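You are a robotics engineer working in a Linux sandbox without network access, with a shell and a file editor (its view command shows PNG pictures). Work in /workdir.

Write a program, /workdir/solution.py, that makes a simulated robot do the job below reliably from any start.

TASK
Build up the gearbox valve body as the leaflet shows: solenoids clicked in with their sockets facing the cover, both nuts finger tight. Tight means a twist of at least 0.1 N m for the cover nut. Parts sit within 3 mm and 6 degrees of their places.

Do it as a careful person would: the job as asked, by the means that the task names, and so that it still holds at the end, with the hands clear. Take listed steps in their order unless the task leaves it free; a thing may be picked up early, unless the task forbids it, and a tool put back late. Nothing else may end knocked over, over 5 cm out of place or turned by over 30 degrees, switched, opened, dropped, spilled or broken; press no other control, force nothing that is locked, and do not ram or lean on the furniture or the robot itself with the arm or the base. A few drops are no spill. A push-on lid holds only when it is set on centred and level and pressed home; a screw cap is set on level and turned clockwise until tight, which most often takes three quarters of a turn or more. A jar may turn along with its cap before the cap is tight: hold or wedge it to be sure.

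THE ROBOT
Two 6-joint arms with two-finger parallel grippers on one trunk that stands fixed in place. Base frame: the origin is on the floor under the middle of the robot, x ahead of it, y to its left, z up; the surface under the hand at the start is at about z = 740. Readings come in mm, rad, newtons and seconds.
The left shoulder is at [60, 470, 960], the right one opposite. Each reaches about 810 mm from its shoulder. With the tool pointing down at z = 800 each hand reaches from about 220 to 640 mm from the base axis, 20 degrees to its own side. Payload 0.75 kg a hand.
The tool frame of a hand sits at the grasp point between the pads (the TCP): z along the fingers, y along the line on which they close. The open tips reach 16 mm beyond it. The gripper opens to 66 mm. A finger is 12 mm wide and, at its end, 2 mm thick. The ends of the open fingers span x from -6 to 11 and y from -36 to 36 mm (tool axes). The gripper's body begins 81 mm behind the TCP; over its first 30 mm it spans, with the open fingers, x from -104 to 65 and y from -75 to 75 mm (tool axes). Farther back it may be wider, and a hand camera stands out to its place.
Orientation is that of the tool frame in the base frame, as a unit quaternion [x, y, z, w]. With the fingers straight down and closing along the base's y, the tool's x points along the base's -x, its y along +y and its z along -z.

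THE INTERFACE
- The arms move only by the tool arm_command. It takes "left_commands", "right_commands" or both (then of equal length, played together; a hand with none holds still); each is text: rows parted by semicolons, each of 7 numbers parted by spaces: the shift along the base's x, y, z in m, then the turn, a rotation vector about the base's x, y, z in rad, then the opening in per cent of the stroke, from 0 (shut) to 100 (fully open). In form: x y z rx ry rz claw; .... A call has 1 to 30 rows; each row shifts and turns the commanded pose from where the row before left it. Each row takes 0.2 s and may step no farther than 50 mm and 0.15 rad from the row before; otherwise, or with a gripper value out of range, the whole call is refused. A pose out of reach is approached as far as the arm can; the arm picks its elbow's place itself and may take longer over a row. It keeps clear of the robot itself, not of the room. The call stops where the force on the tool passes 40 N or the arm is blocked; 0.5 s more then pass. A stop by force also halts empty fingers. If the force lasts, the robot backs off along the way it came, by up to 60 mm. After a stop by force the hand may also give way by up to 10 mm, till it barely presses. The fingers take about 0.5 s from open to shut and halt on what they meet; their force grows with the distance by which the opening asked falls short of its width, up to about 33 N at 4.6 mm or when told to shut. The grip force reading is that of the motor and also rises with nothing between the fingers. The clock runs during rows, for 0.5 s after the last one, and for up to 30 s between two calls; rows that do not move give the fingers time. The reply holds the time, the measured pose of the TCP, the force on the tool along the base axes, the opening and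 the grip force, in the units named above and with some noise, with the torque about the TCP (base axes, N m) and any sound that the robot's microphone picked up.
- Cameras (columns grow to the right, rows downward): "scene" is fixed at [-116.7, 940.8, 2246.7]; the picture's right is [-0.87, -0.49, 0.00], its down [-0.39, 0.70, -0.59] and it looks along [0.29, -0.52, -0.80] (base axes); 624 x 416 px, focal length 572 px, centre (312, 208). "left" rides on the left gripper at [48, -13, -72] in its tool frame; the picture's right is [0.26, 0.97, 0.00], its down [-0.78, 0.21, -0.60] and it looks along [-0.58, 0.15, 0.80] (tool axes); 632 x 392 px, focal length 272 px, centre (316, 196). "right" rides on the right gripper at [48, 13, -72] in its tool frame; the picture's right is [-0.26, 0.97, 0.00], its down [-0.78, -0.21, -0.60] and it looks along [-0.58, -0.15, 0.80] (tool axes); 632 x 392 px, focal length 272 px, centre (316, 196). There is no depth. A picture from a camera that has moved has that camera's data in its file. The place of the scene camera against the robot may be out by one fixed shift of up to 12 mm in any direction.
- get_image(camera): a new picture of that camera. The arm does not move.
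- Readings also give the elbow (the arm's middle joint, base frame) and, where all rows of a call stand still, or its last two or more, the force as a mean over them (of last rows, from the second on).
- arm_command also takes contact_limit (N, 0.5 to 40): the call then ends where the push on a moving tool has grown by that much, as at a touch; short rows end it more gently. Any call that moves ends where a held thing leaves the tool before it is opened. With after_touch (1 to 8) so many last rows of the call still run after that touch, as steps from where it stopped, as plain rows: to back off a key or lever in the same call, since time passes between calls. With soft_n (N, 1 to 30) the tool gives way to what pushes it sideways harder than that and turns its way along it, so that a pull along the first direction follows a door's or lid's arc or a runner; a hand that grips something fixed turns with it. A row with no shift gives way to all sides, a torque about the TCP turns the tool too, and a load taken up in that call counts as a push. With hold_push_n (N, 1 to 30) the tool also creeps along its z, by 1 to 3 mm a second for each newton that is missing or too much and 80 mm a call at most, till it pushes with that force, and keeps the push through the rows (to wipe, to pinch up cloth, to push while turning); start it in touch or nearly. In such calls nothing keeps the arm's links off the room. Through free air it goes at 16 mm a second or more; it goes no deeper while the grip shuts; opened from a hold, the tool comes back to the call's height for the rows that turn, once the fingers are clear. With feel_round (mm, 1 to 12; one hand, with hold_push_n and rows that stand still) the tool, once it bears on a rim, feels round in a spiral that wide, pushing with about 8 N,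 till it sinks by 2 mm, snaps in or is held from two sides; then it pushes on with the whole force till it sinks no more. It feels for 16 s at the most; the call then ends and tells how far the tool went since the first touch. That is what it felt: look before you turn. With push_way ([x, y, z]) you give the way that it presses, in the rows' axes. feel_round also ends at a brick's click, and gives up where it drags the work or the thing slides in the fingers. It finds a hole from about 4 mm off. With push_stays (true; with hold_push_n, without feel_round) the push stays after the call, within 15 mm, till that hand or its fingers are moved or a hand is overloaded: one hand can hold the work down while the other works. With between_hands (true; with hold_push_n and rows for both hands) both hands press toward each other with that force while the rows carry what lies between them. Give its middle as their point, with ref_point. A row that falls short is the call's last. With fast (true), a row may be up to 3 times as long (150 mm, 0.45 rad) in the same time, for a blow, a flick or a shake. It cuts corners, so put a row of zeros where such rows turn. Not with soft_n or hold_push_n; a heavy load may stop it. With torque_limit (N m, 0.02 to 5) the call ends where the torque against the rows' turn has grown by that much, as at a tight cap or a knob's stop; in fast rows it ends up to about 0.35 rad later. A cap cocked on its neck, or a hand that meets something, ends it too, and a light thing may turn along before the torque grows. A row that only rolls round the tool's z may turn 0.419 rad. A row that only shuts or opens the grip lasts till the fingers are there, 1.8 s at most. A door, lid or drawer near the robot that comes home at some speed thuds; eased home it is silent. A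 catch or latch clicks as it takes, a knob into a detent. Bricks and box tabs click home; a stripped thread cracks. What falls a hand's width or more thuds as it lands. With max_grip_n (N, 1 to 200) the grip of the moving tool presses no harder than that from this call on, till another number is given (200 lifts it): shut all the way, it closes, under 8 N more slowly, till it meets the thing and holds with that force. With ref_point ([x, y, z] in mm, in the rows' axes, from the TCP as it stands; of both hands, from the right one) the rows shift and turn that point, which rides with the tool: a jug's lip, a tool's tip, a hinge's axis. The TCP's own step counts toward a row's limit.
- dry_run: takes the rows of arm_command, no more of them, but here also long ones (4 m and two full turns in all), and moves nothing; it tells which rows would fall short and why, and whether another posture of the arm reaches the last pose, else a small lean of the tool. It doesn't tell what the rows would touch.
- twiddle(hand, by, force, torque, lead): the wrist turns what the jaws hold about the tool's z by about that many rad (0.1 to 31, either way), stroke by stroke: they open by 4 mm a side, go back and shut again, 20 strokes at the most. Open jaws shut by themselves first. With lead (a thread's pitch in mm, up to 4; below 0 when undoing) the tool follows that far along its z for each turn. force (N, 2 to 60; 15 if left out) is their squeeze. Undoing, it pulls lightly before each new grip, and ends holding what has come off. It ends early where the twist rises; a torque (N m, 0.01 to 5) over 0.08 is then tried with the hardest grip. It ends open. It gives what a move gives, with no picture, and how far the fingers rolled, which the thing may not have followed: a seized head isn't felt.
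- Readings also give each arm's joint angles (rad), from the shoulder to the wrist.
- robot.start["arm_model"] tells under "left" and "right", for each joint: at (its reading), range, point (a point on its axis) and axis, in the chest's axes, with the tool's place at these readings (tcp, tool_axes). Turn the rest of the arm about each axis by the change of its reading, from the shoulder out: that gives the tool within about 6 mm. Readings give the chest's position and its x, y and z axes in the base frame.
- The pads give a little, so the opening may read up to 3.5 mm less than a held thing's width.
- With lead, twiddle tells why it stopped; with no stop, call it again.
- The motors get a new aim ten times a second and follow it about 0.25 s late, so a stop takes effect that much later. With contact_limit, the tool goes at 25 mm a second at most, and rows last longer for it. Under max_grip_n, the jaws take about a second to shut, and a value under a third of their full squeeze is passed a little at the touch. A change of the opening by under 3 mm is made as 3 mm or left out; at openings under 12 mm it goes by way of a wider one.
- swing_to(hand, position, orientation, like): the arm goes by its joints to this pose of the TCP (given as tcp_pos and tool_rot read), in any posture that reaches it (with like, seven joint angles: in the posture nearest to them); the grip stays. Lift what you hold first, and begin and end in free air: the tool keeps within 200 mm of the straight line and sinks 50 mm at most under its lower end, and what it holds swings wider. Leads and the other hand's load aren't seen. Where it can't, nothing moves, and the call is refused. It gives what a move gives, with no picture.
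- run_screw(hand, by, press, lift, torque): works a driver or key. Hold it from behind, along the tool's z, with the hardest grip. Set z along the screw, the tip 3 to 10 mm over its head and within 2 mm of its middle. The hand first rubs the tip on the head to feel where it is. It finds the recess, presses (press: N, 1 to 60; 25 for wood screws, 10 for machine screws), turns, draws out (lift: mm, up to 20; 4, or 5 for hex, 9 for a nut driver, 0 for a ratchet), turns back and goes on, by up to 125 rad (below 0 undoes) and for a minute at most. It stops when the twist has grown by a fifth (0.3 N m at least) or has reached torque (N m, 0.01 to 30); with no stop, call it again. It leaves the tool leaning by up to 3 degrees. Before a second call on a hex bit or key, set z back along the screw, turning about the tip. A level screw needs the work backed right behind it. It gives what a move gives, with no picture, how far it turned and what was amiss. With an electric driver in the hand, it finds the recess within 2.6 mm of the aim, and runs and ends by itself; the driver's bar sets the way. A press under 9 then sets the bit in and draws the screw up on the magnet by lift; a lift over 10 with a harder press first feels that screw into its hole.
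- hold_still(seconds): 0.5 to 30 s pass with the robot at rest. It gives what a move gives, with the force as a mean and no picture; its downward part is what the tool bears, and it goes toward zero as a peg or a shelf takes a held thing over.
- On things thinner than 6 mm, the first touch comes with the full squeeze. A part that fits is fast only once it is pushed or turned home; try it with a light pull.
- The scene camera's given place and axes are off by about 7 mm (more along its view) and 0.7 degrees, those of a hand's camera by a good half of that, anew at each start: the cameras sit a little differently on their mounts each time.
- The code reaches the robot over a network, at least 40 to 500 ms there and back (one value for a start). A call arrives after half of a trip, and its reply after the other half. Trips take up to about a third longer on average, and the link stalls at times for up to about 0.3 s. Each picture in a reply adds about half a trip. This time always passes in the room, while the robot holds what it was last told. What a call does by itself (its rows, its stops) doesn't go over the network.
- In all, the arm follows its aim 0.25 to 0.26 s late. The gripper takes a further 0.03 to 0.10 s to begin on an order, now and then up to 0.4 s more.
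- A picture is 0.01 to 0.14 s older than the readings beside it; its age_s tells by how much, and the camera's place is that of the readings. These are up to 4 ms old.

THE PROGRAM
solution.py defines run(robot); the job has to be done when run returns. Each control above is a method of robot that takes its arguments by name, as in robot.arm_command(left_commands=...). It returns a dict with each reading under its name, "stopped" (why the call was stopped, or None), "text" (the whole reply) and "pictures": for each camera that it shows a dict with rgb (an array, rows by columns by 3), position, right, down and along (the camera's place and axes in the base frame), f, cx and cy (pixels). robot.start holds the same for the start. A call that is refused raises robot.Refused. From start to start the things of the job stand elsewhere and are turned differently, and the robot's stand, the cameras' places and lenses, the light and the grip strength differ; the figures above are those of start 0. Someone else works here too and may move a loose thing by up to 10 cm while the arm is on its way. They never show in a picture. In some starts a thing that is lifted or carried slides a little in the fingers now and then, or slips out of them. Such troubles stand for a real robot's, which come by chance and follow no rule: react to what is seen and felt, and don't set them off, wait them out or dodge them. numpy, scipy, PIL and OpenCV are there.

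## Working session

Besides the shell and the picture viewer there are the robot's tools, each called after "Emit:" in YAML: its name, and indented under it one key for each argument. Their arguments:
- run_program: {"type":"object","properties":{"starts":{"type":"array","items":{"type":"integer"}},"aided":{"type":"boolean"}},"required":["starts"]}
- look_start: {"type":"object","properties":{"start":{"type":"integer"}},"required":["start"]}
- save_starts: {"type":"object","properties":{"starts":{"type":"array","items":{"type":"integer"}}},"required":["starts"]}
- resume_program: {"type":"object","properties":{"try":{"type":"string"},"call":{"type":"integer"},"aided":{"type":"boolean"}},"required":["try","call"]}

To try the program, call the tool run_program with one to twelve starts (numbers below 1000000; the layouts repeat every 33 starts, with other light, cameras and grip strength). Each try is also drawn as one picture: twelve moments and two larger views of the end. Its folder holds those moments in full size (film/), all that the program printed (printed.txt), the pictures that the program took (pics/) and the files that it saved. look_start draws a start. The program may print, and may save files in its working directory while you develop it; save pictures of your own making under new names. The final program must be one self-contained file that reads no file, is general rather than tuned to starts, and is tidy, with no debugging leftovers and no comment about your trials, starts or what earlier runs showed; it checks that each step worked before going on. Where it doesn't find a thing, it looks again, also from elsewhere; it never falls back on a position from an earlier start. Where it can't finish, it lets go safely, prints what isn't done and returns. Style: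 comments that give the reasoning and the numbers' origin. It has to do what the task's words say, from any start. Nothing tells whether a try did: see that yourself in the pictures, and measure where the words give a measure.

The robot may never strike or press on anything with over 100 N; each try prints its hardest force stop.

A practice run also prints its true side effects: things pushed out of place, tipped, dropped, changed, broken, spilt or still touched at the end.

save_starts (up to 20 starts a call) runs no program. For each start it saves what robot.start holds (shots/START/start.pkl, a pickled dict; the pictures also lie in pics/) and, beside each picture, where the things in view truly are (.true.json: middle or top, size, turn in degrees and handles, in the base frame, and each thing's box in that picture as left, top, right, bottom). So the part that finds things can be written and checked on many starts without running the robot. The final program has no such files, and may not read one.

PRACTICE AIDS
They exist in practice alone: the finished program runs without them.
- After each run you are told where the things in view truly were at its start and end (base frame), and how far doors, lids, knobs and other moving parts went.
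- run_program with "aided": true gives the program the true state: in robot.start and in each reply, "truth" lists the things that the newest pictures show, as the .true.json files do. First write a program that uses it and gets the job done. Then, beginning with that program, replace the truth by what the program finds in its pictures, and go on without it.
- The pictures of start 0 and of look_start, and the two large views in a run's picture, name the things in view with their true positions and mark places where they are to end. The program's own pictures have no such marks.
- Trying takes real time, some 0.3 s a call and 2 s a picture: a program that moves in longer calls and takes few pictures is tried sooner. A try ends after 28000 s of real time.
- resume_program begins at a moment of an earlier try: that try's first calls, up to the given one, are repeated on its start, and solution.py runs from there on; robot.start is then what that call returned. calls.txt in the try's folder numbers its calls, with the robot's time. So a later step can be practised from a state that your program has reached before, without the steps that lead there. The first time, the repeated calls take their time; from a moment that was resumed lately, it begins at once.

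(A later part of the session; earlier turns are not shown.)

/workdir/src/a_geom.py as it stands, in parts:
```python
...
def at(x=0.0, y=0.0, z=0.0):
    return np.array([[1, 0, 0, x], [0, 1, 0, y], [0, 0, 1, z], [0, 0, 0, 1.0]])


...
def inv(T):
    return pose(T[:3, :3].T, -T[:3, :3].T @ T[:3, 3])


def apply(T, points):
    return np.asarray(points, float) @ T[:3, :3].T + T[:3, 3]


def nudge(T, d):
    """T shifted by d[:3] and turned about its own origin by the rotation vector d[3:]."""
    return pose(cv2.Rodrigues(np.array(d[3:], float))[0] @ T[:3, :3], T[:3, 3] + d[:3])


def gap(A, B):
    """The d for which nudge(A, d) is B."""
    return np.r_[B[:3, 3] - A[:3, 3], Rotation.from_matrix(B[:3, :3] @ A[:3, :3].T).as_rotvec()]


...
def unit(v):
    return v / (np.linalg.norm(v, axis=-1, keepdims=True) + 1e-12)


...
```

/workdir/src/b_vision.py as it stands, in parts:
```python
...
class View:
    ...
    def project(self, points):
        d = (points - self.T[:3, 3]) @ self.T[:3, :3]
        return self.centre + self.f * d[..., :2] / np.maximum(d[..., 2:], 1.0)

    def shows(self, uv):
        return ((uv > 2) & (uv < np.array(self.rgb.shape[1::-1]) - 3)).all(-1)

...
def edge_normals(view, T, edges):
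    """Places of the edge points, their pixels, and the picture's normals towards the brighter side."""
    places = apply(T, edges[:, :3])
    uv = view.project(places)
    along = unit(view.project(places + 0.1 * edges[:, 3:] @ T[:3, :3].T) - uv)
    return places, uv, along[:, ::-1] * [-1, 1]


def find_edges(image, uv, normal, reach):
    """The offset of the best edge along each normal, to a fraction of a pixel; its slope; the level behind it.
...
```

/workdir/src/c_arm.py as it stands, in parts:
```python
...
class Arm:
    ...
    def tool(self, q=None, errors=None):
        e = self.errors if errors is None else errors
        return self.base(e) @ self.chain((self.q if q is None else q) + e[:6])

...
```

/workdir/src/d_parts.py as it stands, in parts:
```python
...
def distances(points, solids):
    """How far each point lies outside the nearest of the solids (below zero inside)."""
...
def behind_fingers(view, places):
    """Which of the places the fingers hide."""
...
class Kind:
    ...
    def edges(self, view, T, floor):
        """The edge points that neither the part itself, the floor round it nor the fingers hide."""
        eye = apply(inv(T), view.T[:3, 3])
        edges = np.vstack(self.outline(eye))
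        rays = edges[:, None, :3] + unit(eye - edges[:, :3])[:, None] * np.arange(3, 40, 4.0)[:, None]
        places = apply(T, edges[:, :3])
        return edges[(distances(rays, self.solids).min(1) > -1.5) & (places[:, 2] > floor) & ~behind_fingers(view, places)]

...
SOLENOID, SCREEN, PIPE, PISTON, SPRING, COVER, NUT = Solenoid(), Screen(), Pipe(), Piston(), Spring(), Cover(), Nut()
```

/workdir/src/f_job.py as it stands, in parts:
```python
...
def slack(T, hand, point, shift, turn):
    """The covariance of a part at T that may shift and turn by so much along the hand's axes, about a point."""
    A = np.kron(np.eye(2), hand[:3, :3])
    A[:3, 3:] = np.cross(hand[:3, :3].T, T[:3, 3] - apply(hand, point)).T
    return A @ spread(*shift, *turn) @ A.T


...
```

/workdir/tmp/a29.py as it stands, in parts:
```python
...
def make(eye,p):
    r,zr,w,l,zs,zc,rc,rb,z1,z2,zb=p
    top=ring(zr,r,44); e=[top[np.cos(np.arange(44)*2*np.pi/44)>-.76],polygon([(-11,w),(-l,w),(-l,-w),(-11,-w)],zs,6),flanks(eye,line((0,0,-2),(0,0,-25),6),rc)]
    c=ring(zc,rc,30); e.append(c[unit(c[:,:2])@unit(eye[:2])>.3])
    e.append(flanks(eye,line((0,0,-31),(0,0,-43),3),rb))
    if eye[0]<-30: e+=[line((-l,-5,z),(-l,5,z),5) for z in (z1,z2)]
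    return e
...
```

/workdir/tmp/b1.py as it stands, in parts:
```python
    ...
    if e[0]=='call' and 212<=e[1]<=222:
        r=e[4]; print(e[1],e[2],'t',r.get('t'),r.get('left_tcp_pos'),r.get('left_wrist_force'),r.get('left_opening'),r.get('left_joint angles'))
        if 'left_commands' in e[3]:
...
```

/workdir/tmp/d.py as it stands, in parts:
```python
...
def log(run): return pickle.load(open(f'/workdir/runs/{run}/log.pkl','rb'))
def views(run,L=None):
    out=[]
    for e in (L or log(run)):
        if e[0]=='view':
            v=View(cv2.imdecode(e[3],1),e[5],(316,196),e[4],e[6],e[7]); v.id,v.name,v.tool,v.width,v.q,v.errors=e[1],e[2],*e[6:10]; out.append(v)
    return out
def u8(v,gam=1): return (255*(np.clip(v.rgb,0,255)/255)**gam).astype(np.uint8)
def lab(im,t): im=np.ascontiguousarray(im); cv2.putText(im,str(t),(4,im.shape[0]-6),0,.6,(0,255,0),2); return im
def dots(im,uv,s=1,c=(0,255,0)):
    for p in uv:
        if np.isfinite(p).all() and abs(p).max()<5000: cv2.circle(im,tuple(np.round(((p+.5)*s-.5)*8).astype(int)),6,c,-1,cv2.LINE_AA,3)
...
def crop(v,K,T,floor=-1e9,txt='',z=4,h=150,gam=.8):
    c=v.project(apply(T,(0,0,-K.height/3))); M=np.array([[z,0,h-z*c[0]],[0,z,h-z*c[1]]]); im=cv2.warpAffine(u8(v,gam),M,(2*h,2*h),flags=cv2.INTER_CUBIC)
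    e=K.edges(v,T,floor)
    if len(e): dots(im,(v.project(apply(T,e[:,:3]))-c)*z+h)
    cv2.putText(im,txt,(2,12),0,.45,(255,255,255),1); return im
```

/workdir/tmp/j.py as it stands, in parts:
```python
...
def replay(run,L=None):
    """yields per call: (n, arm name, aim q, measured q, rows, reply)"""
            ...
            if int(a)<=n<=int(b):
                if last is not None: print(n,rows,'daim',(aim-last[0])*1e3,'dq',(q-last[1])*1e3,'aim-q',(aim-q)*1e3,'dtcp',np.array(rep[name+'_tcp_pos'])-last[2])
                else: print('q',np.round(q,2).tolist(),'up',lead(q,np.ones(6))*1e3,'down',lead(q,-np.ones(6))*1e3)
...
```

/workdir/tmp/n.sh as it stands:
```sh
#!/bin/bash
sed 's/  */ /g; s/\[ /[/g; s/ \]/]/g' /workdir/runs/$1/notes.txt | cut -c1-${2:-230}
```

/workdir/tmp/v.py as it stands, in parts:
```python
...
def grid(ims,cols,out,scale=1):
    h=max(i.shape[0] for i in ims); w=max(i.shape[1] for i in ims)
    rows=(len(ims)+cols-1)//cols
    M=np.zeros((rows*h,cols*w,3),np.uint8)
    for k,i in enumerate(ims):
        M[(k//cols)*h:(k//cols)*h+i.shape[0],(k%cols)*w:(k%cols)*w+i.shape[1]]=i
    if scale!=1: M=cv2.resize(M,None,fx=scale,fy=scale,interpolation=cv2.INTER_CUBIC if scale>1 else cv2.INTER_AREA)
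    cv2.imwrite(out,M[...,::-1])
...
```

```bash
cd /workdir; tmp/n.sh 017_start0
```

```text
zero dq [-0.3 0.4 -0.4 -0.1 -4.1 -2.] aim-q [-4.7 -3.8 -22.8 3. -0.4 -9.7] 2.2
zero dq [0. 0. 0. 0. 0. 0.] aim-q [-4.7 -3.8 -22.8 3. -0.4 -9.7] 3.0
zero dq [0. 0. 0. 0. 0. 0.] aim-q [-4.7 -3.8 -22.8 3. -0.4 -9.7] 3.8
zero dq [0. 0. 0. 0. 0. 0.] aim-q [-4.7 -3.8 -22.8 3. -0.4 -9.7] 4.6
zero dq [0. 0. 0. 0. 0. 0.] aim-q [-4.7 -3.8 -22.8 3. -0.4 -9.7] 5.4
step1 dq [-1.9 6.8 -4.5 2.6 9.5 -3.7] aim-q [-2.9 -10.6 -0.3 0.3 -1.8 -6.] 6.2
 zero dq [0. 0. 0. 0. 0. 0.] aim-q [-2.9 -10.6 -0.3 0.3 -1.8 -6.] 7.0
 zero dq [0. 0. 0. 0. 0. 0.] aim-q [-2.9 -10.6 -0.3 0.3 -1.8 -6.] 7.8
step-1 dq [-0.1 1.3 -13.4 1.2 1.5 -2.9] aim-q [-2.7 -11.9 -4.9 -0.9 -11.3 -3.1] 8.7
 zero dq [0.1 0.5 -1. -0. 0.5 0.1] aim-q [-2.8 -12.4 -3.9 -0.9 -11.8 -3.1] 9.5
 zero dq [0. 0. 0. 0. 0. 0.] aim-q [-2.8 -12.4 -3.9 -0.9 -11.8 -3.1] 10.3
step1 dq [0.1 -1.2 14. -1.2 -2.1 3.] aim-q [-2.9 -11.2 0.1 0.4 -1.7 -6.1] 11.1
 zero dq [0.2 1.4 -2.4 -0.6 3.8 0.2] aim-q [-3.1 -12.5 2.5 1. -5.4 -6.3] 11.8
 zero dq [0. 0. 0. 0. 0. 0.] aim-q [-3.1 -12.5 2.5 1. -5.4 -6.3] 12.7
step-1 dq [-0.5 -0.6 2. 2.6 -12.6 -2.] aim-q [-2.6 -11.9 -17.5 -1.6 -0.8 -4.3] 13.7
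 zero dq [-0. 1.2 -3.8 0.1 2.7 -0.2] aim-q [-2.6 -13. -13.7 -1.7 -3.4 -4.2] 14.5
 zero dq [0. 0. 0. 0. 0. 0.] aim-q [-2.6 -13. -13.7 -1.7 -3.4 -4.2] 15.2
long1 dq [0.4 -1.5 16. -1.1 -1.4 0.4] aim-q [-3. -11.5 -11.7 -0.6 6. -4.5] 16.6
 zero dq [0. 0. 0. 0. 0. 0.] aim-q [-3. -11.5 -11.7 -0.6 6. -4.5] 17.4
long-1 dq [-0.7 0. -7.1 1.5 -0.7 -5.2] aim-q [-2.3 -11.5 -22.7 -2.1 -1.3 0.7] 18.8
 zero dq [0. 0. 0. 0. 0. 0.] aim-q [-2.3 -11.5 -22.7 -2.1 -1.3 0.7] 19.6
long1 dq [0.5 -0.9 -0.4 -0.3 1.3 0.5] aim-q [-2.8 -10.6 -4.3 -1.8 5.4 0.2] 21.0
 zero dq [0. 0. 0. 0. 0. 0.] aim-q [-2.8 -10.6 -4.3 -1.8 5.4 0.2] 21.8
long-1 dq [-0.6 1.9 -11.1 2. 0.4 -0.7] aim-q [-2.1 -12.5 -11.2 -3.8 -3. 0.9] 23.3
 zero dq [0. 0. 0. 0. 0. 0.] aim-q [-2.1 -12.5 -11.2 -3.8 -3. 0.9] 24.1
ramp1 dq [1.2 -1.3 20.3 -4.5 -1.5 3.4] aim-q [-3.3 -11.2 -13.4 0.7 6.5 -2.5] 25.6
 zero dq [-0.1 -0.5 1.2 0. -0.7 -0.] aim-q [-3.2 -10.7 -14.6 0.7 7.2 -2.5] 26.4
ramp-1 dq [-0.6 2. -27.1 2.2 9.3 -1.4] aim-q [-2.6 -12.8 -5.5 -1.5 -10. -1.] 27.8
 zero dq [0. 0. 0. 0. 0. 0.] aim-q [-2.6 -12.8 -5.5 -1.5 -10. -1.] 28.5
ramp1 dq [0. -1.3 18.6 0.4 -7.2 -3.1] aim-q [-2.6 -11.4 -6.2 -1.9 5.2 2.1] 29.9
 zero dq [-0.2 4.2 -6.4 0.8 7. 0.4] aim-q [-2.4 -15.6 0.3 -2.6 -1.8 1.7] 30.7
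ramp-1 dq [0.1 -1.7 -1.8 -4.4 -4.8 4.1] aim-q [-2.5 -13.9 -15.9 1.7 -5. -2.4] 32.1
 zero dq [-0.2 0.2 -0.7 0.1 0.5 -0.2] aim-q [-2.3 -14.1 -15.2 1.6 -5.5 -2.1] 33.1
swing1 dq [0.8 -1.2 7.3 -2. -0.2 2.6] aim-q [-3.1 -12.9 -4.5 3.6 2.6 -4.7] 34.0
 still dq [-0.5 0.5 -0.3 2.3 1.5 -3.1] aim-q [-2.5 -13.4 -4.2 1.3 1.1 -1.6] 35.2
swing-1 dq [-0.2 -0.2 -3.7 0.1 -6.4 0.6] aim-q [-2.4 -13.2 -18.5 1.2 -0.5 -2.2] 36.0
 still dq [0. 0. 0. 0. 0. 0.] aim-q [-2.4 -13.2 -18.5 1.2 -0.5 -2.2] 37.1
swing1 dq [0.2 -0.3 9.5 -0.9 3.9 -0.1] aim-q [-2.6 -12.9 -10. 2.1 3.6 -2.1] 38.0
 still dq [0.8 0.2 1.4 -2.7 0. 2.8] aim-q [-3.4 -13.1 -11.4 4.8 3.6 -4.9] 39.1
swing-1 dq [-0.5 0.2 -20.9 2.2 4.4 -2.2] aim-q [-2.9 -13.3 -8.5 2.5 -8.8 -2.7] 40.0
 still dq [0. -0. -0.3 0. 0.3 -0.] aim-q [-2.9 -13.3 -8.2 2.5 -9.1 -2.7] 41.1
zero dq [-0.1 -0.1 0.5 -4.4 -0.7 3.8] aim-q [-1. -34.9 -3.9 0.2 -4. -1.6] 43.7
zero dq [0. 0. 0. 0. 0. 0.] aim-q [-1. -34.9 -3.9 0.2 -4. -1.6] 44.5
zero dq [0. 0. 0. 0. 0. 0.] aim-q [-1. -34.9 -3.9 0.2 -4. -1.6] 45.3
zero dq [0. 0. 0. 0. 0. 0.] aim-q [-1. -34.9 -3.9 0.2 -4. -1.6] 46.1
zero dq [0. 0. 0. 0. 0. 0.] aim-q [-1. -34.9 -3.9 0.2 -4. -1.6] 47.0
step1 dq [0.6 -0.1 18. 2.5 0.1 -3.4] aim-q [-1.5 -34.8 -3.8 -2.3 3.9 1.8] 47.8
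 zero dq [-0.1 -0.1 0.5 -0.6 -0.4 0.6] aim-q [-1.4 -34.7 -4.4 -1.7 4.2 1.2] 48.6
 zero dq [0. 0. 0. 0. 0. 0.] aim-q [-1.4 -34.7 -4.4 -1.7 4.2 1.2] 49.4
step-1 dq [-0.8 0.3 -9.5 6.5 1. -6.6] aim-q [-0.6 -35. -12.9 -8.2 -4.8 7.8] 50.3
 zero dq [-0.1 -0.4 0.2 -3.5 -0.4 2.8] aim-q [-0.4 -34.7 -13.1 -4.7 -4.4 4.9] 51.0
 zero dq [0. 0. 0. 0. 0. 0.] aim-q [-0.4 -34.7 -13.1 -4.7 -4.4 4.9] 51.9
step1 dq [0.5 -0.4 7.9 0.4 0.2 -0.2] aim-q [-0.9 -34.2 -3.1 -5.1 3.4 5.1] 52.6
 zero dq [0. 0. 0. 0. 0. 0.] aim-q [-0.9 -34.2 -3.1 -5.1 3.4 5.1] 53.4
 zero dq [0. 0. 0. 0. 0. 0.] aim-q [-0.9 -34.2 -3.1 -5.1 3.4 5.1] 54.2
step-1 dq [-0.7 -0.4 -7.2 -1.6 -0.4 5.6] aim-q [-0.3 -33.8 -13.9 -3.5 -4.2 -0.5] 55.0
 zero dq [1.7 0.9 -1.6 -7.3 5.5 6.9] aim-q [-1.9 -34.7 -12.3 3.8 -9.6 -7.4] 55.8
 zero dq [0. 0. 0. 0. 0. 0.] aim-q [-1.9 -34.7 -12.3 3.8 -9.6 -7.4] 56.6
long1 dq [-1.3 -0.5 5.9 4.4 -4.5 -5.7] aim-q [-0.6 -34.2 -0.2 -0.6 2.9 -1.7] 58.0
 zero dq [0. 0. 0. 0. 0. 0.] aim-q [-0.6 -34.2 -0.2 -0.6 2.9 -1.7] 58.8
long-1 dq [0.2 0.1 -7.9 2.2 1.7 0.1] aim-q [-0.8 -34.3 -10.3 -2.8 -6.9 -1.8] 60.2
 zero dq [0. 0. 0. 0. 0. 0.] aim-q [-0.8 -34.3 -10.3 -2.8 -6.9 -1.8] 61.0
long1 dq [0.1 -0.5 12.8 -1.1 -1.3 0.4] aim-q [-0.9 -33.8 -5.1 -1.7 2.4 -2.2] 62.4
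 zero dq [0. 0. 0. 0. 0. 0.] aim-q [-0.9 -33.8 -5.1 -1.7 2.4 -2.2] 63.1
long-1 dq [-0.4 0.4 -8.2 10.4 -0.5 -12.7] aim-q [-0.5 -34.2 -14.9 -12.2 -5. 10.5] 64.5
 zero dq [0. 0. 0. 0. 0. 0.] aim-q [-0.5 -34.2 -14.9 -12.2 -5. 10.5] 65.3
ramp1 dq [0.6 0.6 7.7 -10.7 -1.7 9.4] aim-q [-1.1 -34.8 -4.6 -1.5 4.6 1.1] 66.7
 zero dq [0. 0.1 0.2 -0.5 -0.2 0.5] aim-q [-1.1 -34.9 -4.7 -1.1 4.8 0.6] 67.5
ramp-1 dq [-0.5 -1.3 -3.3 -10.3 -1.6 11.7] aim-q [-0.6 -33.6 -19.4 9.3 -1.6 -11.1] 68.9
 zero dq [0. 0. 0. 0. 0. 0.] aim-q [-0.6 -33.6 -19.4 9.3 -1.6 -11.1] 69.7
ramp1 dq [0.2 -0.6 4. 24.4 1. -25.1] aim-q [-0.7 -33. -5.5 -15.1 5.4 14.] 71.1
 zero dq [-0.3 -0. -0.2 -10. 6.9 11.1] aim-q [-0.5 -33. -5.3 -5.1 -1.5 2.9] 71.9
ramp-1 dq [-0. -0.5 -9.4 10.2 -2.1 -9.6] aim-q [-0.4 -32.4 -13.9 -15.3 -7.4 12.5] 73.3
 zero dq [0.7 0.1 0.9 -7.4 0.2 8.9] aim-q [-1.1 -32.5 -14.8 -7.9 -7.7 3.6] 74.1
swing1 dq [0.1 0.6 3.5 3.6 -3.2 -4.8] aim-q [-1.2 -33.2 -0.4 -11.5 3.6 8.4] 74.9
 still dq [0.3 0.3 0.6 -1.4 0.6 -0.9] aim-q [-1.5 -33.5 -1. -10.1 3. 9.3] 76.1
swing-1 dq [-0.7 -0.3 -5.5 -0.2 -0.2 2.5] aim-q [-0.8 -33.1 -13.5 -9.8 -4.8 6.9] 76.9
 still dq [0.6 0.2 -1.1 -3. 0.6 2.5] aim-q [-1.4 -33.4 -12.4 -6.8 -5.4 4.3] 78.1
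swing1 dq [-1.3 -1.2 9.3 4.6 -4.8 -7.4] aim-q [-0.1 -32.2 -3.7 -11.4 7.4 11.7] 78.9
 still dq [0.6 0.7 -2.5 5.8 5.1 -4.2] aim-q [-0.7 -32.8 -1.2 -17.2 2.3 15.9] 80.1
swing-1 dq [-0.5 -0.3 -4.5 -5.2 -3.2 3.4] aim-q [-0.2 -32.6 -14.7 -12. -2.5 12.4] 80.9
 still dq [0.3 0.5 -1.3 -16.1 2.1 16.1] aim-q [-0.5 -33.1 -13.4 4.1 -4.6 -3.7] 82.1
cpu 0.17
```

```bash
cd /workdir/tmp; cat > b2.py <<'E'
from j import *
out,A=replay('017_start0'); np.set_printoptions(precision=1)
last=None
for n,name,aim,q,rows,rep in out:
    j=np.array(rep[name+'_joint angles'])[[0,1,3,4,5,6]]; p=np.array(rep[name+'_tcp_pos'])
    if last is not None and (6<n<36 or 66<n<76): print(n,'dj',np.round((j-last[0])*1e3),'j-q',(j-q)*1e3,'aim-j',np.round((aim-j)*1e3),'dp',p-last[1],rep['left_wrist_force'])
    last=j,p
E
python3 b2.py | sed 's/  */ /g'
```

```text
7 dj [-2. 5. -2. 2. 9. -3.] j-q [-1. 0.3 -0.6 1.3 2.6 -1. ] aim-j [ -2. -11. 0. -1. -4. -5.] dp [ 0.4 1.2 -3.7] [-1.4, 3.3, 0.0]
8 dj [0. 0. 0. 0. 0. 0.] j-q [-1. 0.3 -0.6 1.3 2.6 -1. ] aim-j [ -2. -11. 0. -1. -4. -5.] dp [0. 0. 0.] [-0.4, 0.7, 0.7]
9 dj [0. 0. 0. 0. 0. 0.] j-q [-1. 0.3 -0.6 1.3 2.6 -1. ] aim-j [ -2. -11. 0. -1. -4. -5.] dp [0. 0. 0.] [-0.3, 1.6, 0.5]
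10 dj [ 0. 2. -12. 0. 0. -2.] j-q [-0.8 1. 0.8 0.1 1.1 -0.1] aim-j [ -2. -13. -6. -1. -12. -3.] dp [ 0.8 -2. 4.4] [-1.5, 3.4, 0.5]
11 dj [0. 0. 0. 0. 0. 0.] j-q [-0.9 0.5 1.8 0.1 0.7 -0.1] aim-j [ -2. -13. -6. -1. -12. -3.] dp [ 0. -0.1 0. ] [-1.1, 0.3, 1.1]
12 dj [0. 0. 0. 0. 0. 0.] j-q [-0.9 0.5 1.8 0.1 0.7 -0.1] aim-j [ -2. -13. -6. -1. -12. -3.] dp [0. 0. 0.] [-1.2, 1.8, 0.1]
13 dj [ 0. 0. 10. 0. 0. 0.] j-q [-1. 1.7 -2.2 1.4 2.8 -3.1] aim-j [ -2. -13. 2. -1. -4. -3.] dp [-0.8 2. -4.6] [-0.4, -0.8, 1.4]
14 dj [0. 0. 2. 0. 0. 0.] j-q [-1.2 0.4 2.2 2. -1. -3.3] aim-j [ -2. -13. 0. -1. -4. -3.] dp [-0.1 0.2 -0.3] [0.0, -1.2, 1.5]
15 dj [0. 0. 0. 0. 0. 0.] j-q [-1.2 0.4 2.2 2. -1. -3.3] aim-j [ -2. -13. 0. -1. -4. -3.] dp [0. 0. 0.] [-0.3, -0.7, 0.3]
16 dj [ 0. 0. -2. 0. -9. 0.] j-q [-0.7 1. -1.8 -0.6 2.7 -1.3] aim-j [ -2. -13. -16. -1. -3. -3.] dp [ 0.6 -1.7 0.9] [-2.0, 5.9, -0.6]
17 dj [0. 0. 0. 0. 0. 0.] j-q [-0.7 -0.1 2. -0.7 0. -1.2] aim-j [ -2. -13. -16. -1. -3. -3.] dp [ 0.1 -0.2 0.5] [-1.4, 3.1, -0.5]
18 dj [0. 0. 0. 0. 0. 0.] j-q [-0.7 -0.1 2. -0.7 0. -1.2] aim-j [ -2. -13. -16. -1. -3. -3.] dp [0. 0. 0.] [-1.2, 4.1, 0.0]
19 dj [ 0. 0. 12. 0. 0. -2.] j-q [-1.1 1.4 -2. 0.4 1.5 -3.5] aim-j [ -2. -13. -10. -1. 5. -1.] dp [-1.2 2.4 -5.3] [1.3, -3.0, 1.1]
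20 dj [0. 0. 0. 0. 0. 0.] j-q [-1.1 1.4 -2. 0.4 1.5 -3.5] aim-j [ -2. -13. -10. -1. 5. -1.] dp [0. 0. 0.] [1.3, -2.7, 1.3]
21 dj [ 0. 0. -7. 0. 0. 0.] j-q [-0.4 1.4 -2. -1.1 2.1 1.7] aim-j [ -2. -13. -21. -1. -3. -1.] dp [ 0.8 -1.2 2.9] [-1.5, 5.9, -1.3]
22 dj [0. 0. 0. 0. 0. 0.] j-q [-0.4 1.4 -2. -1.1 2.1 1.7] aim-j [ -2. -13. -21. -1. -3. -1.] dp [0. 0. 0.] [-2.9, 4.2, -0.5]
23 dj [ 0. 0. -1. 0. 4. -1.] j-q [-0.9 2.3 -2.6 -0.8 4.9 0.2] aim-j [ -2. -13. -2. -1. 1. 0.] dp [-0.3 0. 0.6] [-0.3, -1.2, 0.9]
24 dj [0. 0. 0. 0. 0. 0.] j-q [-0.9 2.3 -2.6 -0.8 4.9 0.2] aim-j [ -2. -13. -2. -1. 1. 0.] dp [0. 0. 0.] [0.2, -0.8, 1.4]
25 dj [ 0. 0. -7. 1. -6. 0.] j-q [-0.2 0.4 1.6 -1.8 -1.6 0.9] aim-j [ -2. -13. -13. -2. -1. -0.] dp [ 0.9 -1.7 3.2] [-3.8, 6.5, -1.5]
26 dj [0. 0. 0. 0. 0. 0.] j-q [-0.2 0.4 1.6 -1.8 -1.6 0.9] aim-j [ -2. -13. -13. -2. -1. -0.] dp [0. 0. 0.] [-3.9, 6.6, -1.5]
27 dj [ 0. 0. 17. -1. 2. 0.] j-q [-1.4 1.7 -1.7 1.7 1.9 -2.5] aim-j [ -2. -13. -12. -1. 5. 0.] dp [-1.5 3.1 -7.1] [0.1, -1.2, 0.8]
28 dj [0. 0. 0. 0. 0. 0.] j-q [-1.3 2.2 -2.9 1.7 2.7 -2.5] aim-j [ -2. -13. -12. -1. 5. 0.] dp [ 0. 0.1 -0.1] [-0.1, 0.3, -0.4]
29 dj [ 0. 1. -26. 1. 9. 0.] j-q [-0.7 1.2 -1.8 0.5 2.4 -1. ] aim-j [ -2. -14. -4. -2. -12. 0.] dp [ 1.5 -3. 8.6] [-1.5, 2.0, 1.2]
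30 dj [0. 0. 0. 0. 0. 0.] j-q [-0.7 1.2 -1.8 0.5 2.4 -1. ] aim-j [ -2. -14. -4. -2. -12. 0.] dp [0. 0. 0.] [-0.7, 1.6, 0.7]
31 dj [ 0. 0. 16. 0. -5. -4.] j-q [-0.7 2.5 -4.4 0.1 4.6 -1.9] aim-j [ -2. -14. -2. -2. 1. 4.] dp [-1. 1.9 -5.9] [0.4, -0.9, 1.0]
32 dj [0. 0. 1. 0. 0. 0.] j-q [-0.5 -1.7 3. -0.6 -2.4 -2.3] aim-j [ -2. -14. -3. -2. 1. 4.] dp [ 0. 0.1 -0.9] [0.7, -2.0, 1.0]
33 dj [ 0. 0. -5. -3. -2. 5.] j-q [-0.6 -0. -0.2 0.7 0.4 -1.4] aim-j [ -2. -14. -16. 1. -5. -1.] dp [ 1.1 -0.8 2.4] [-3.1, 5.2, -1.0]
34 dj [0. 0. 0. 0. 0. 0.] j-q [-0.4 -0.2 0.5 0.6 -0.1 -1.1] aim-j [ -2. -14. -16. 1. -5. -1.] dp [0.1 0. 0.1] [-2.0, 4.6, -1.5]
35 dj [0. 0. 5. 0. 2. 0.] j-q [-1.2 1. -1.8 2.6 2.1 -3.7] aim-j [ -2. -14. -3. 1. 1. -1.] dp [-0.7 1.1 -2.1] [0.2, -1.6, 0.4]
67 dj [ 0. 0. -8. 11. 0. -15.] j-q [ 0.6 0.2 0.2 0.8 1.8 -2.5] aim-j [ -1. -34. -15. -13. -7. 13.] dp [ 0.8 -1.4 2.7] [0.0, -1.8, -2.6]
68 dj [0. 0. 0. 0. 0. 0.] j-q [ 0.6 0.2 0.2 0.8 1.8 -2.5] aim-j [ -1. -34. -15. -13. -7. 13.] dp [0. 0. 0.] [0.7, -1.1, -1.5]
69 dj [ 0. 0. 8. -7. -3. 8.] j-q [ 0. -0.4 0.5 4.5 0.4 -3.9] aim-j [ -1. -34. -5. -6. 4. 5.] dp [-0.8 0.8 -2.9] [4.1, -4.5, -1.3]
70 dj [0. 0. 0. 0. 0. 0.] j-q [ 0. -0.5 0.4 4.9 0.6 -4.4] aim-j [ -1. -34. -5. -6. 4. 5.] dp [ 0. 0. -0.1] [4.8, -4.8, -1.6]
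71 dj [ 0. 0. -5. -11. 0. 13.] j-q [ 0.5 0.8 -1.4 4.3 2.2 -3.1] aim-j [ -1. -34. -18. 5. -4. -8.] dp [ 1.2 -0.3 3. ] [2.0, -2.0, -1.1]
72 dj [0. 0. 0. 0. 0. 0.] j-q [ 0.5 0.8 -1.4 4.3 2.2 -3.1] aim-j [ -1. -34. -18. 5. -4. -8.] dp [0. 0. 0.] [1.9, -1.2, -2.3]
73 dj [ 0. -2. 5. 21. 0. -23.] j-q [ 0.4 -0.6 -0.4 0.9 1.2 -1. ] aim-j [ -1. -32. -5. -16. 4. 15.] dp [-2. 0.2 -3. ] [3.5, -4.3, -1.9]
74 dj [ 0. 0. 0. -10. 5. 10.] j-q [ 0.6 -0.6 -0.2 0.9 -0.7 -2.1] aim-j [ -1. -32. -5. -6. -1. 5.] dp [0.8 1.6 0.2] [3.0, -3.7, -1.5]
75 dj [ 0. 0. -8. 5. -2. -5.] j-q [ 0.7 -0. 1.2 -4.3 -0.7 2.5] aim-j [ -1. -32. -15. -11. -7. 10.] dp [ 0.8 -2. 3.9] [0.0, -1.5, -2.0]
```

```bash
cd /workdir/tmp; cat > b3.py <<'E'
from d import *
run=sys.argv[1]; L=log(run); V={v.id:v for v in views(run,L)}
H=[e for e in L if e[0]=='hold']
print([(e[1],e[2][:3]) for e in H])
ims=[]
for e in H:
    if e[1] in map(int,sys.argv[2:]):
        K=next(k for k in (SOLENOID,SCREEN,PIPE,PISTON,SPRING,COVER,NUT) if k.name==e[2]); v=V[e[1]]
        z=3;h=210
        ims.append(lab(crop(v,K,e[3]@at(z=-K.height*.2),z=z,h=h,floor=1e9,gam=.6),e[1])); 
        c=v.project(apply(e[3]@at(z=-K.height*.2),(0,0,-K.height/3))); im=ims[-1].copy(); dots(im,(v.project(apply(e[3],K.edges(v,e[3],-1e9)[:,:3]))-c)*z+h); ims.append(im)
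grid(ims,4,'a.png')
E
python3 b3.py 016_start0; ../tmp/n.sh 016_start0 | grep "^ hold" | head -10
```

```text
[(72, 'sol'), (97, 'sol'), (128, 'sol'), (156, 'sol'), (163, 'sol'), (187, 'sol'), (197, 'sol'), (241, 'sol'), (263, 'scr'), (299, 'scr'), (310, 'scr'), (364, 'pip'), (412, 'pis'), (433, 'pis'), (477, 'pis'), (491, 'pis'), (536, 'pis'), (577, 'spr'), (594, 'spr'), (613, 'spr'), (631, 'spr'), (664, 'spr'), (695, 'cov'), (734, 'nut'), (750, 'nut'), (781, 'nut'), (800, 'nut')]
 hold 72 35 0.36 [0.14 -0.22 0.27 -0.07 -0.18 0.1] 62 0.65 [0.17 0.02 0.52 0.05 -1.46 -0.97]
 hold 97 50 0.53 [0.06 -0.11 -0.46 0.04 -0.46 -0.18] 60 0.65 [-1.22 0.36 0.71 0.03 -0.46 -0.67]
 hold 128 44 0.51 [0.16 -0.16 -0.29 -0.03 -0.14 -0.26] 49 0.59 [0.64 -0.22 -1.01 -0.09 -1.05 -0.56]
 hold 156 52 0.66 [-0.03 -0.33 0.59 0.06 -0.08 -0.31] 50 0.64 [-0.55 0.06 1.63 -0.12 -0.79 -1.27]
 hold 163 50 0.63 [-0.34 0.21 0.37 -0.07 0.42 -0.08] 50 0.61 [-0.54 -0.02 0.34 -0.04 2.67 -0.06]
 hold 187 40 0.5 [-0.23 -0.2 0.3 -0.08 0.06 -0.36] 44 0.56 [-0.65 0.27 1.64 -0.1 0.38 -1.84]
 hold 197 35 0.44 [-0.15 -0.2 0.37 -0.08 0.16 -0.39] 49 0.63 [-0.74 0.21 1.86 -0.09 0.81 -1.3]
 hold 241 50 0.62 [0.51 -0.27 -0.13 -0.09 -0.23 -0.38] 49 0.64 [0.61 -0.05 -0.11 -0.13 -1.19 -0.8]
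 hold 263 23 0.55 [-0.27 0.37 0.15 -0.04 -0.13 0.11] 30 0.7 [-2.75 0.03 3.13 -0.01 3.24 0.36]
 hold 299 30 0.81 [-0.4 0.14 -0.18 -0.05 -0.12 0.08] 35 0.83 [0.44 0.37 -1.75 -0.08 2.71 1.24]Traceback (most recent call last):
  File "/workdir/tmp/b3.py", line 12, in <module>
    grid(ims,4,'a.png')
    ~~~~^^^^^^^^^^^^^^^
  File "/workdir/tmp/v.py", line 5, in grid
    h=max(i.shape[0] for i in ims); w=max(i.shape[1] for i in ims)
ValueError: max() iterable argument is empty
```

```bash
cd /workdir/tmp; python3 b3.py 016_start0 72 187 197 241 >/dev/null
```

```text
(no output)
```

View /workdir/tmp/a.png

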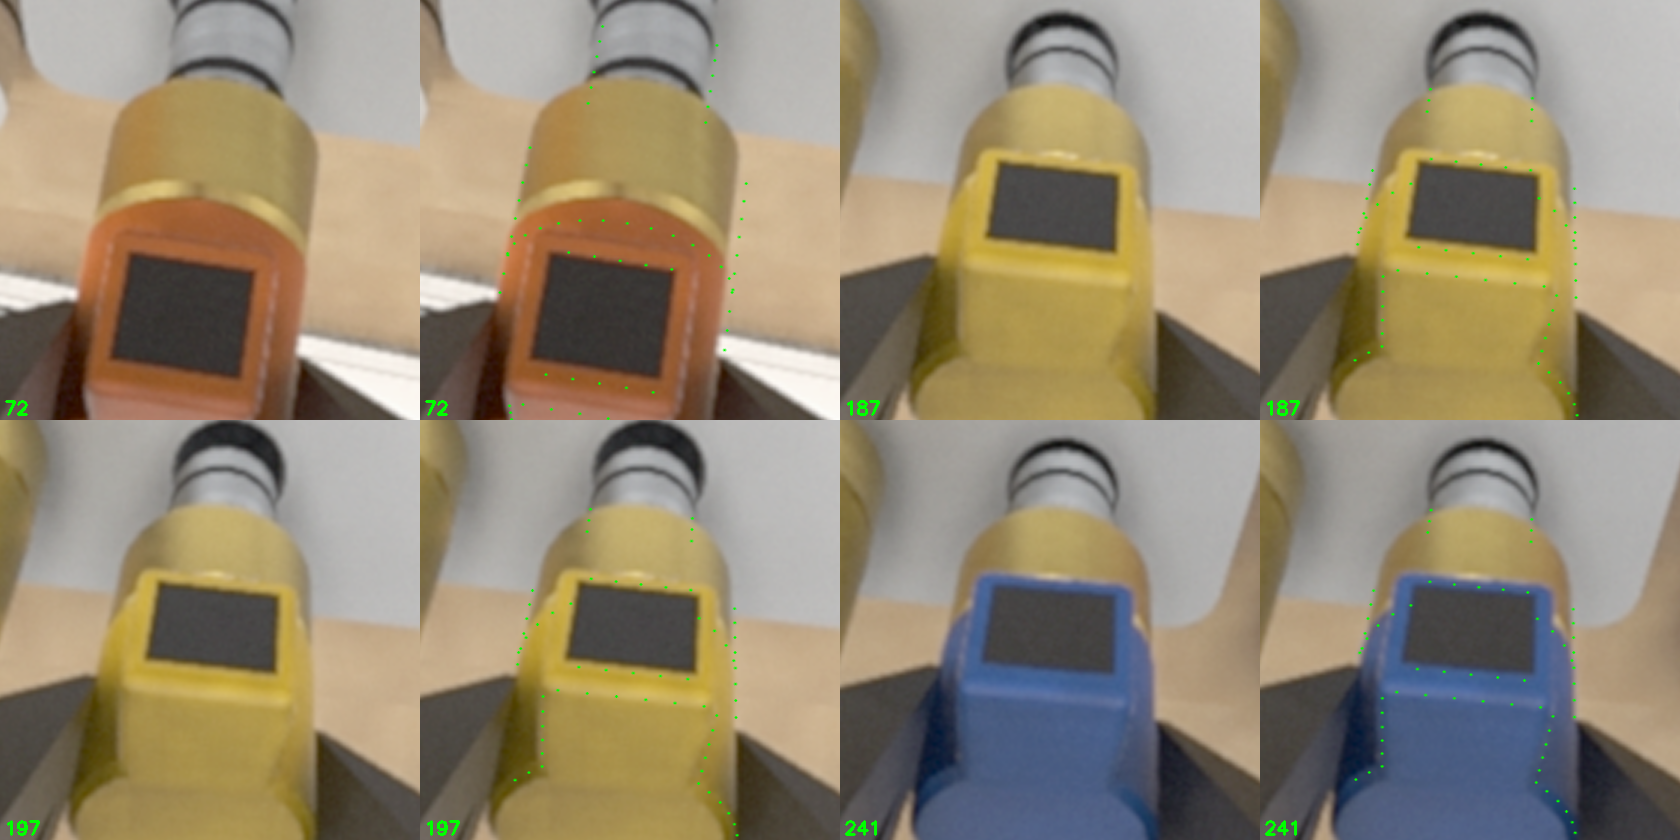

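```bash
cd /workdir/tmp; cat pf.py; ls; grep -l "pf" *.py | head; cat a16.py
```

```text
from d import *
def pfit(K,make,p0,items,names,reach=(3,2,2,1.5),sig=.7):
    """items: (view,T,floor). x,y free for each."""
    p0=np.array(p0,float); p=p0.copy(); Ts=[it[1] for it in items]
    for r in reach:
        data=[]
        for (v,_,fl),T in zip(items,Ts):
            eye=apply(inv(T),v.T[:3,3]); e=np.vstack(make(eye,p)); K.outline=lambda eye:make(eye,p)
            rays=e[:,None,:3]+unit(eye-e[:,:3])[:,None]*np.arange(3,40,4.)[:,None]; pl=apply(T,e[:,:3])
            vis=(distances(rays,K.solids).min(1)>-1.5)&(pl[:,2]>fl)&~behind_fingers(v,pl)
            _,uv,n=edge_normals(v,T,e); o,s,l=find_edges(v.rgb,uv,n,int(np.ceil(r))); ok=vis&v.shows(uv)&(s>6)
            dE=[]
            for k in range(len(p)):
                q=p.copy(); q[k]+=1e-5; dE.append((np.vstack(make(eye,q))-e)[:,:3]/1e-5)
            data.append((v,T,e[ok,:3],np.array(dE)[:,ok],(uv+n*o[:,None])[ok],n[ok]))
        def res(x):
            out=[(p+x[:len(p)]-p0)/sig/3]
            for k,(v,T,e,dE,t,n) in enumerate(data):
                d=x[len(p)+3*k:][:3]; U=at(d[0],d[1])@T@rz(d[2]/20); out.append(((v.project(apply(U,e+np.tensordot(x[:len(p)],dE,1)))-t)*n).sum(1)); out.append(d[2:]*.2)
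            return np.concatenate(out)
        s=least_squares(res,np.zeros(len(p)+3*len(data)),loss='cauchy',f_scale=r/4); x=s.x
        Ts=[at(*x[len(p)+3*k:][:2])@T@rz(x[len(p)+3*k+2]/20) for k,T in enumerate(Ts)]; p=p+x[:len(p)]
    print({n:round(float(a),2) for n,a in zip(names.split(),p)},'share',np.mean(abs(s.fun)<1).round(2),'med',np.median(abs(s.fun)).round(2))
    K.outline=lambda eye:make(eye,p)
    for it,T in zip(items,Ts): print(it[0].id,gap(it[1],T)[[0,1,5]]*[1,1,57],end='; ')
    print(); return Ts
def show(K,items,Ts,h=190,cols=5,out='a.png',zoom=1):
    grid([crop(v,K,T,fl,str(v.id),z=zoom*h/160*np.linalg.norm(v.T[:3,3]-T[:3,3])/max(K.size*2,K.height*.9,22)*.75,h=h) for (v,_,fl),T in zip(items,Ts)],cols,out)
V={v.id:v for v in balance(views('012_start0')[:16]+views('014_start0'))[16:]}
V2={v.id:v for v in balance(views('012_start0')[:16]+views('013_start0'))[16:]}
V0={v.id:v for v in balance(views('012_start0'))[16:]}
W=lambda x,y,z: at(x-492.5,y-80,z-790)
V.pkl
V2.pkl
V3.pkl
V4.pkl
V5.pkl
a.png
a16.py
a17.py
a18.py
a19.py
a20.py
a21.py
a22.py
a23.py
a24.py
a25.py
a26.py
a27.py
a28.py
a29.py
a30.py
a31.py
a32.py
a33.py
an1.py
an10.py
an11.py
an12.py
an13.py
an14.py
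an15.py
an2.py
an3.py
an4.py
an5.py
an6.py
an7.py
an8.py
an9.py
b.png
b1.py
b2.py
b3.py
ba.py
ba2.py
build.sh
c.png
d.py
det.py
ex.py
ex2.py
fing.pkl
g.py
j.py
kin.py
m.py
n.sh
o1
o2
pf.py
t1.py
t2.py
t3.py
v.py
vis.py
a29.py
a30.py
pf.py
from d import *
import sys
V={v.id:v for v in views(sys.argv[1])}
ids=[int(i) for i in sys.argv[2:]] or sorted(V)
grid([lab(u8(V[i]),i) for i in ids],3,'a.png',0.85)
```

```bash
cd /workdir/tmp; cat > pf2.py <<'E'
from d import *
KINDS={k.name:k for k in (SOLENOID,SCREEN,PIPE,PISTON,SPRING,COVER,NUT)}
def held(runs,name):
    out=[]
    for run in runs:
        L=log(run); V={v.id:v for v in views(run,L)}
        for e in L:
            if e[0]=='hold' and e[2]==name:
                v=V[e[1]]; v.run=run; out.append((v,e[3],-1e9,slack(e[3],v.tool,(4.3,0,11),(1.5,.4,1.5),(.005,.03,.02))))
    return out
def pfit(K,make,p0,items,names,reach=(4,3,2,2,1.5),sig=1.,fixed=()):
    """items: (view,T,floor,cov)."""
    p0=np.array(p0,float); p=p0.copy(); X=np.zeros((len(items),6)); roots=[np.linalg.cholesky(it[3]) for it in items]; names=names.split()
    sg=np.array([1e-3 if n in fixed else sig for n in names])
    for r in reach:
        data=[]
        for (v,T0,fl,_),x,root in zip(items,X,roots):
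            T=nudge(T0,root@x)
            eye=apply(inv(T),v.T[:3,3]); e=np.vstack(make(eye,p))
            rays=e[:,None,:3]+unit(eye-e[:,:3])[:,None]*np.arange(3,40,4.)[:,None]; pl=apply(T,e[:,:3])
            vis=(distances(rays,K.solids).min(1)>-1.5)&(pl[:,2]>fl)&~behind_fingers(v,pl)
            _,uv,n=edge_normals(v,T,e); o,s,l=find_edges(v.rgb,uv,n,int(np.ceil(r))); ok=vis&v.shows(uv)&(s>6)
            dE=[]
            for k in range(len(p)):
                q=p.copy(); q[k]+=1e-6; dE.append((np.vstack(make(eye,q))-e)[:,:3]/1e-6)
            data.append((v,T0,root,e[ok,:3],np.array(dE)[:,ok],(uv+n*o[:,None])[ok],n[ok],(vis&v.shows(uv)).sum()))
        def res(x,split=False):
            out=[(p+x[:len(p)]-p0)/sg*.3]
            for k,(v,T,root,e,dE,t,n,_) in enumerate(data):
                d=x[len(p)+6*k:][:6]; U=nudge(T,root@d); out.append(((v.project(apply(U,e+np.tensordot(x[:len(p)],dE,1)))-t)*n).sum(1)); out.append(d*.5)
            return out if split else np.concatenate(out)
        s=least_squares(res,np.r_[np.zeros(len(p)),X.ravel()],loss='cauchy',f_scale=r/3,max_nfev=15); x=s.x
        X=x[len(p):].reshape(-1,6); R=res(x,True); p=p+x[:len(p)]
    Ts=[nudge(it[1],root@x) for it,root,x in zip(items,roots,X)]
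    print({n:round(float(a),2) for n,a in zip(names,p)},'med',np.median(abs(s.fun)).round(2))
    K.outline=lambda eye:make(eye,p)
    for k,(it,T) in enumerate(zip(items,Ts)): print(it[0].id,'%.2f'%((abs(R[1+2*k])<1).sum()/data[k][-1]),gap(it[1],T)*[1,1,1,57,57,57],'foot',(apply(T,(0,0,-K.height))-apply(it[1],(0,0,-K.height))))
    return Ts,p
def show(K,items,Ts,h=200,cols=4,out='a.png',zoom=1,gam=.6):
    grid([crop(it[0],K,T,it[2],str(it[0].id),z=zoom*h/160*np.linalg.norm(it[0].T[:3,3]-T[:3,3])/max(K.size*2,K.height*.9,22)*.75,h=h,gam=gam) for it,T in zip(items,Ts)],cols,out)
E
cat > b4.py <<'E'
from pf2 import *
K=SOLENOID; items=held(['016_start0','016_start7'],'solenoid'); print([(it[0].id,round(np.degrees(np.arccos(-it[0].tool[2,2])))) for it in items])
ims=[]
for i in (0,5):
    v,T=items[i][:2]; z=4; h=420; c=v.project(apply(T,(-5,0,-26))); M=np.array([[z,0,h-z*c[0]],[0,z,h-z*c[1]]]); im=cv2.warpAffine(u8(v,.6),M,(2*h,2*h),flags=cv2.INTER_CUBIC)
    for zz in range(0,-67,-2):
        p=(v.project(apply(T,(-14 if zz>=-44 else -8,0,zz)))-c)*z+h; dots(im,[p],c=(255,0,0) if zz%10==0 else (0,255,0))
    ims.append(im)
grid(ims,2,'a.png')
E
python3 b4.py
```

```text
[(72, 39), (97, 34), (128, 25), (156, 20), (163, 20), (187, 20), (197, 20), (241, 19), (70, 40), (98, 30), (122, 44), (130, 45), (167, 40), (197, 15)]
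```

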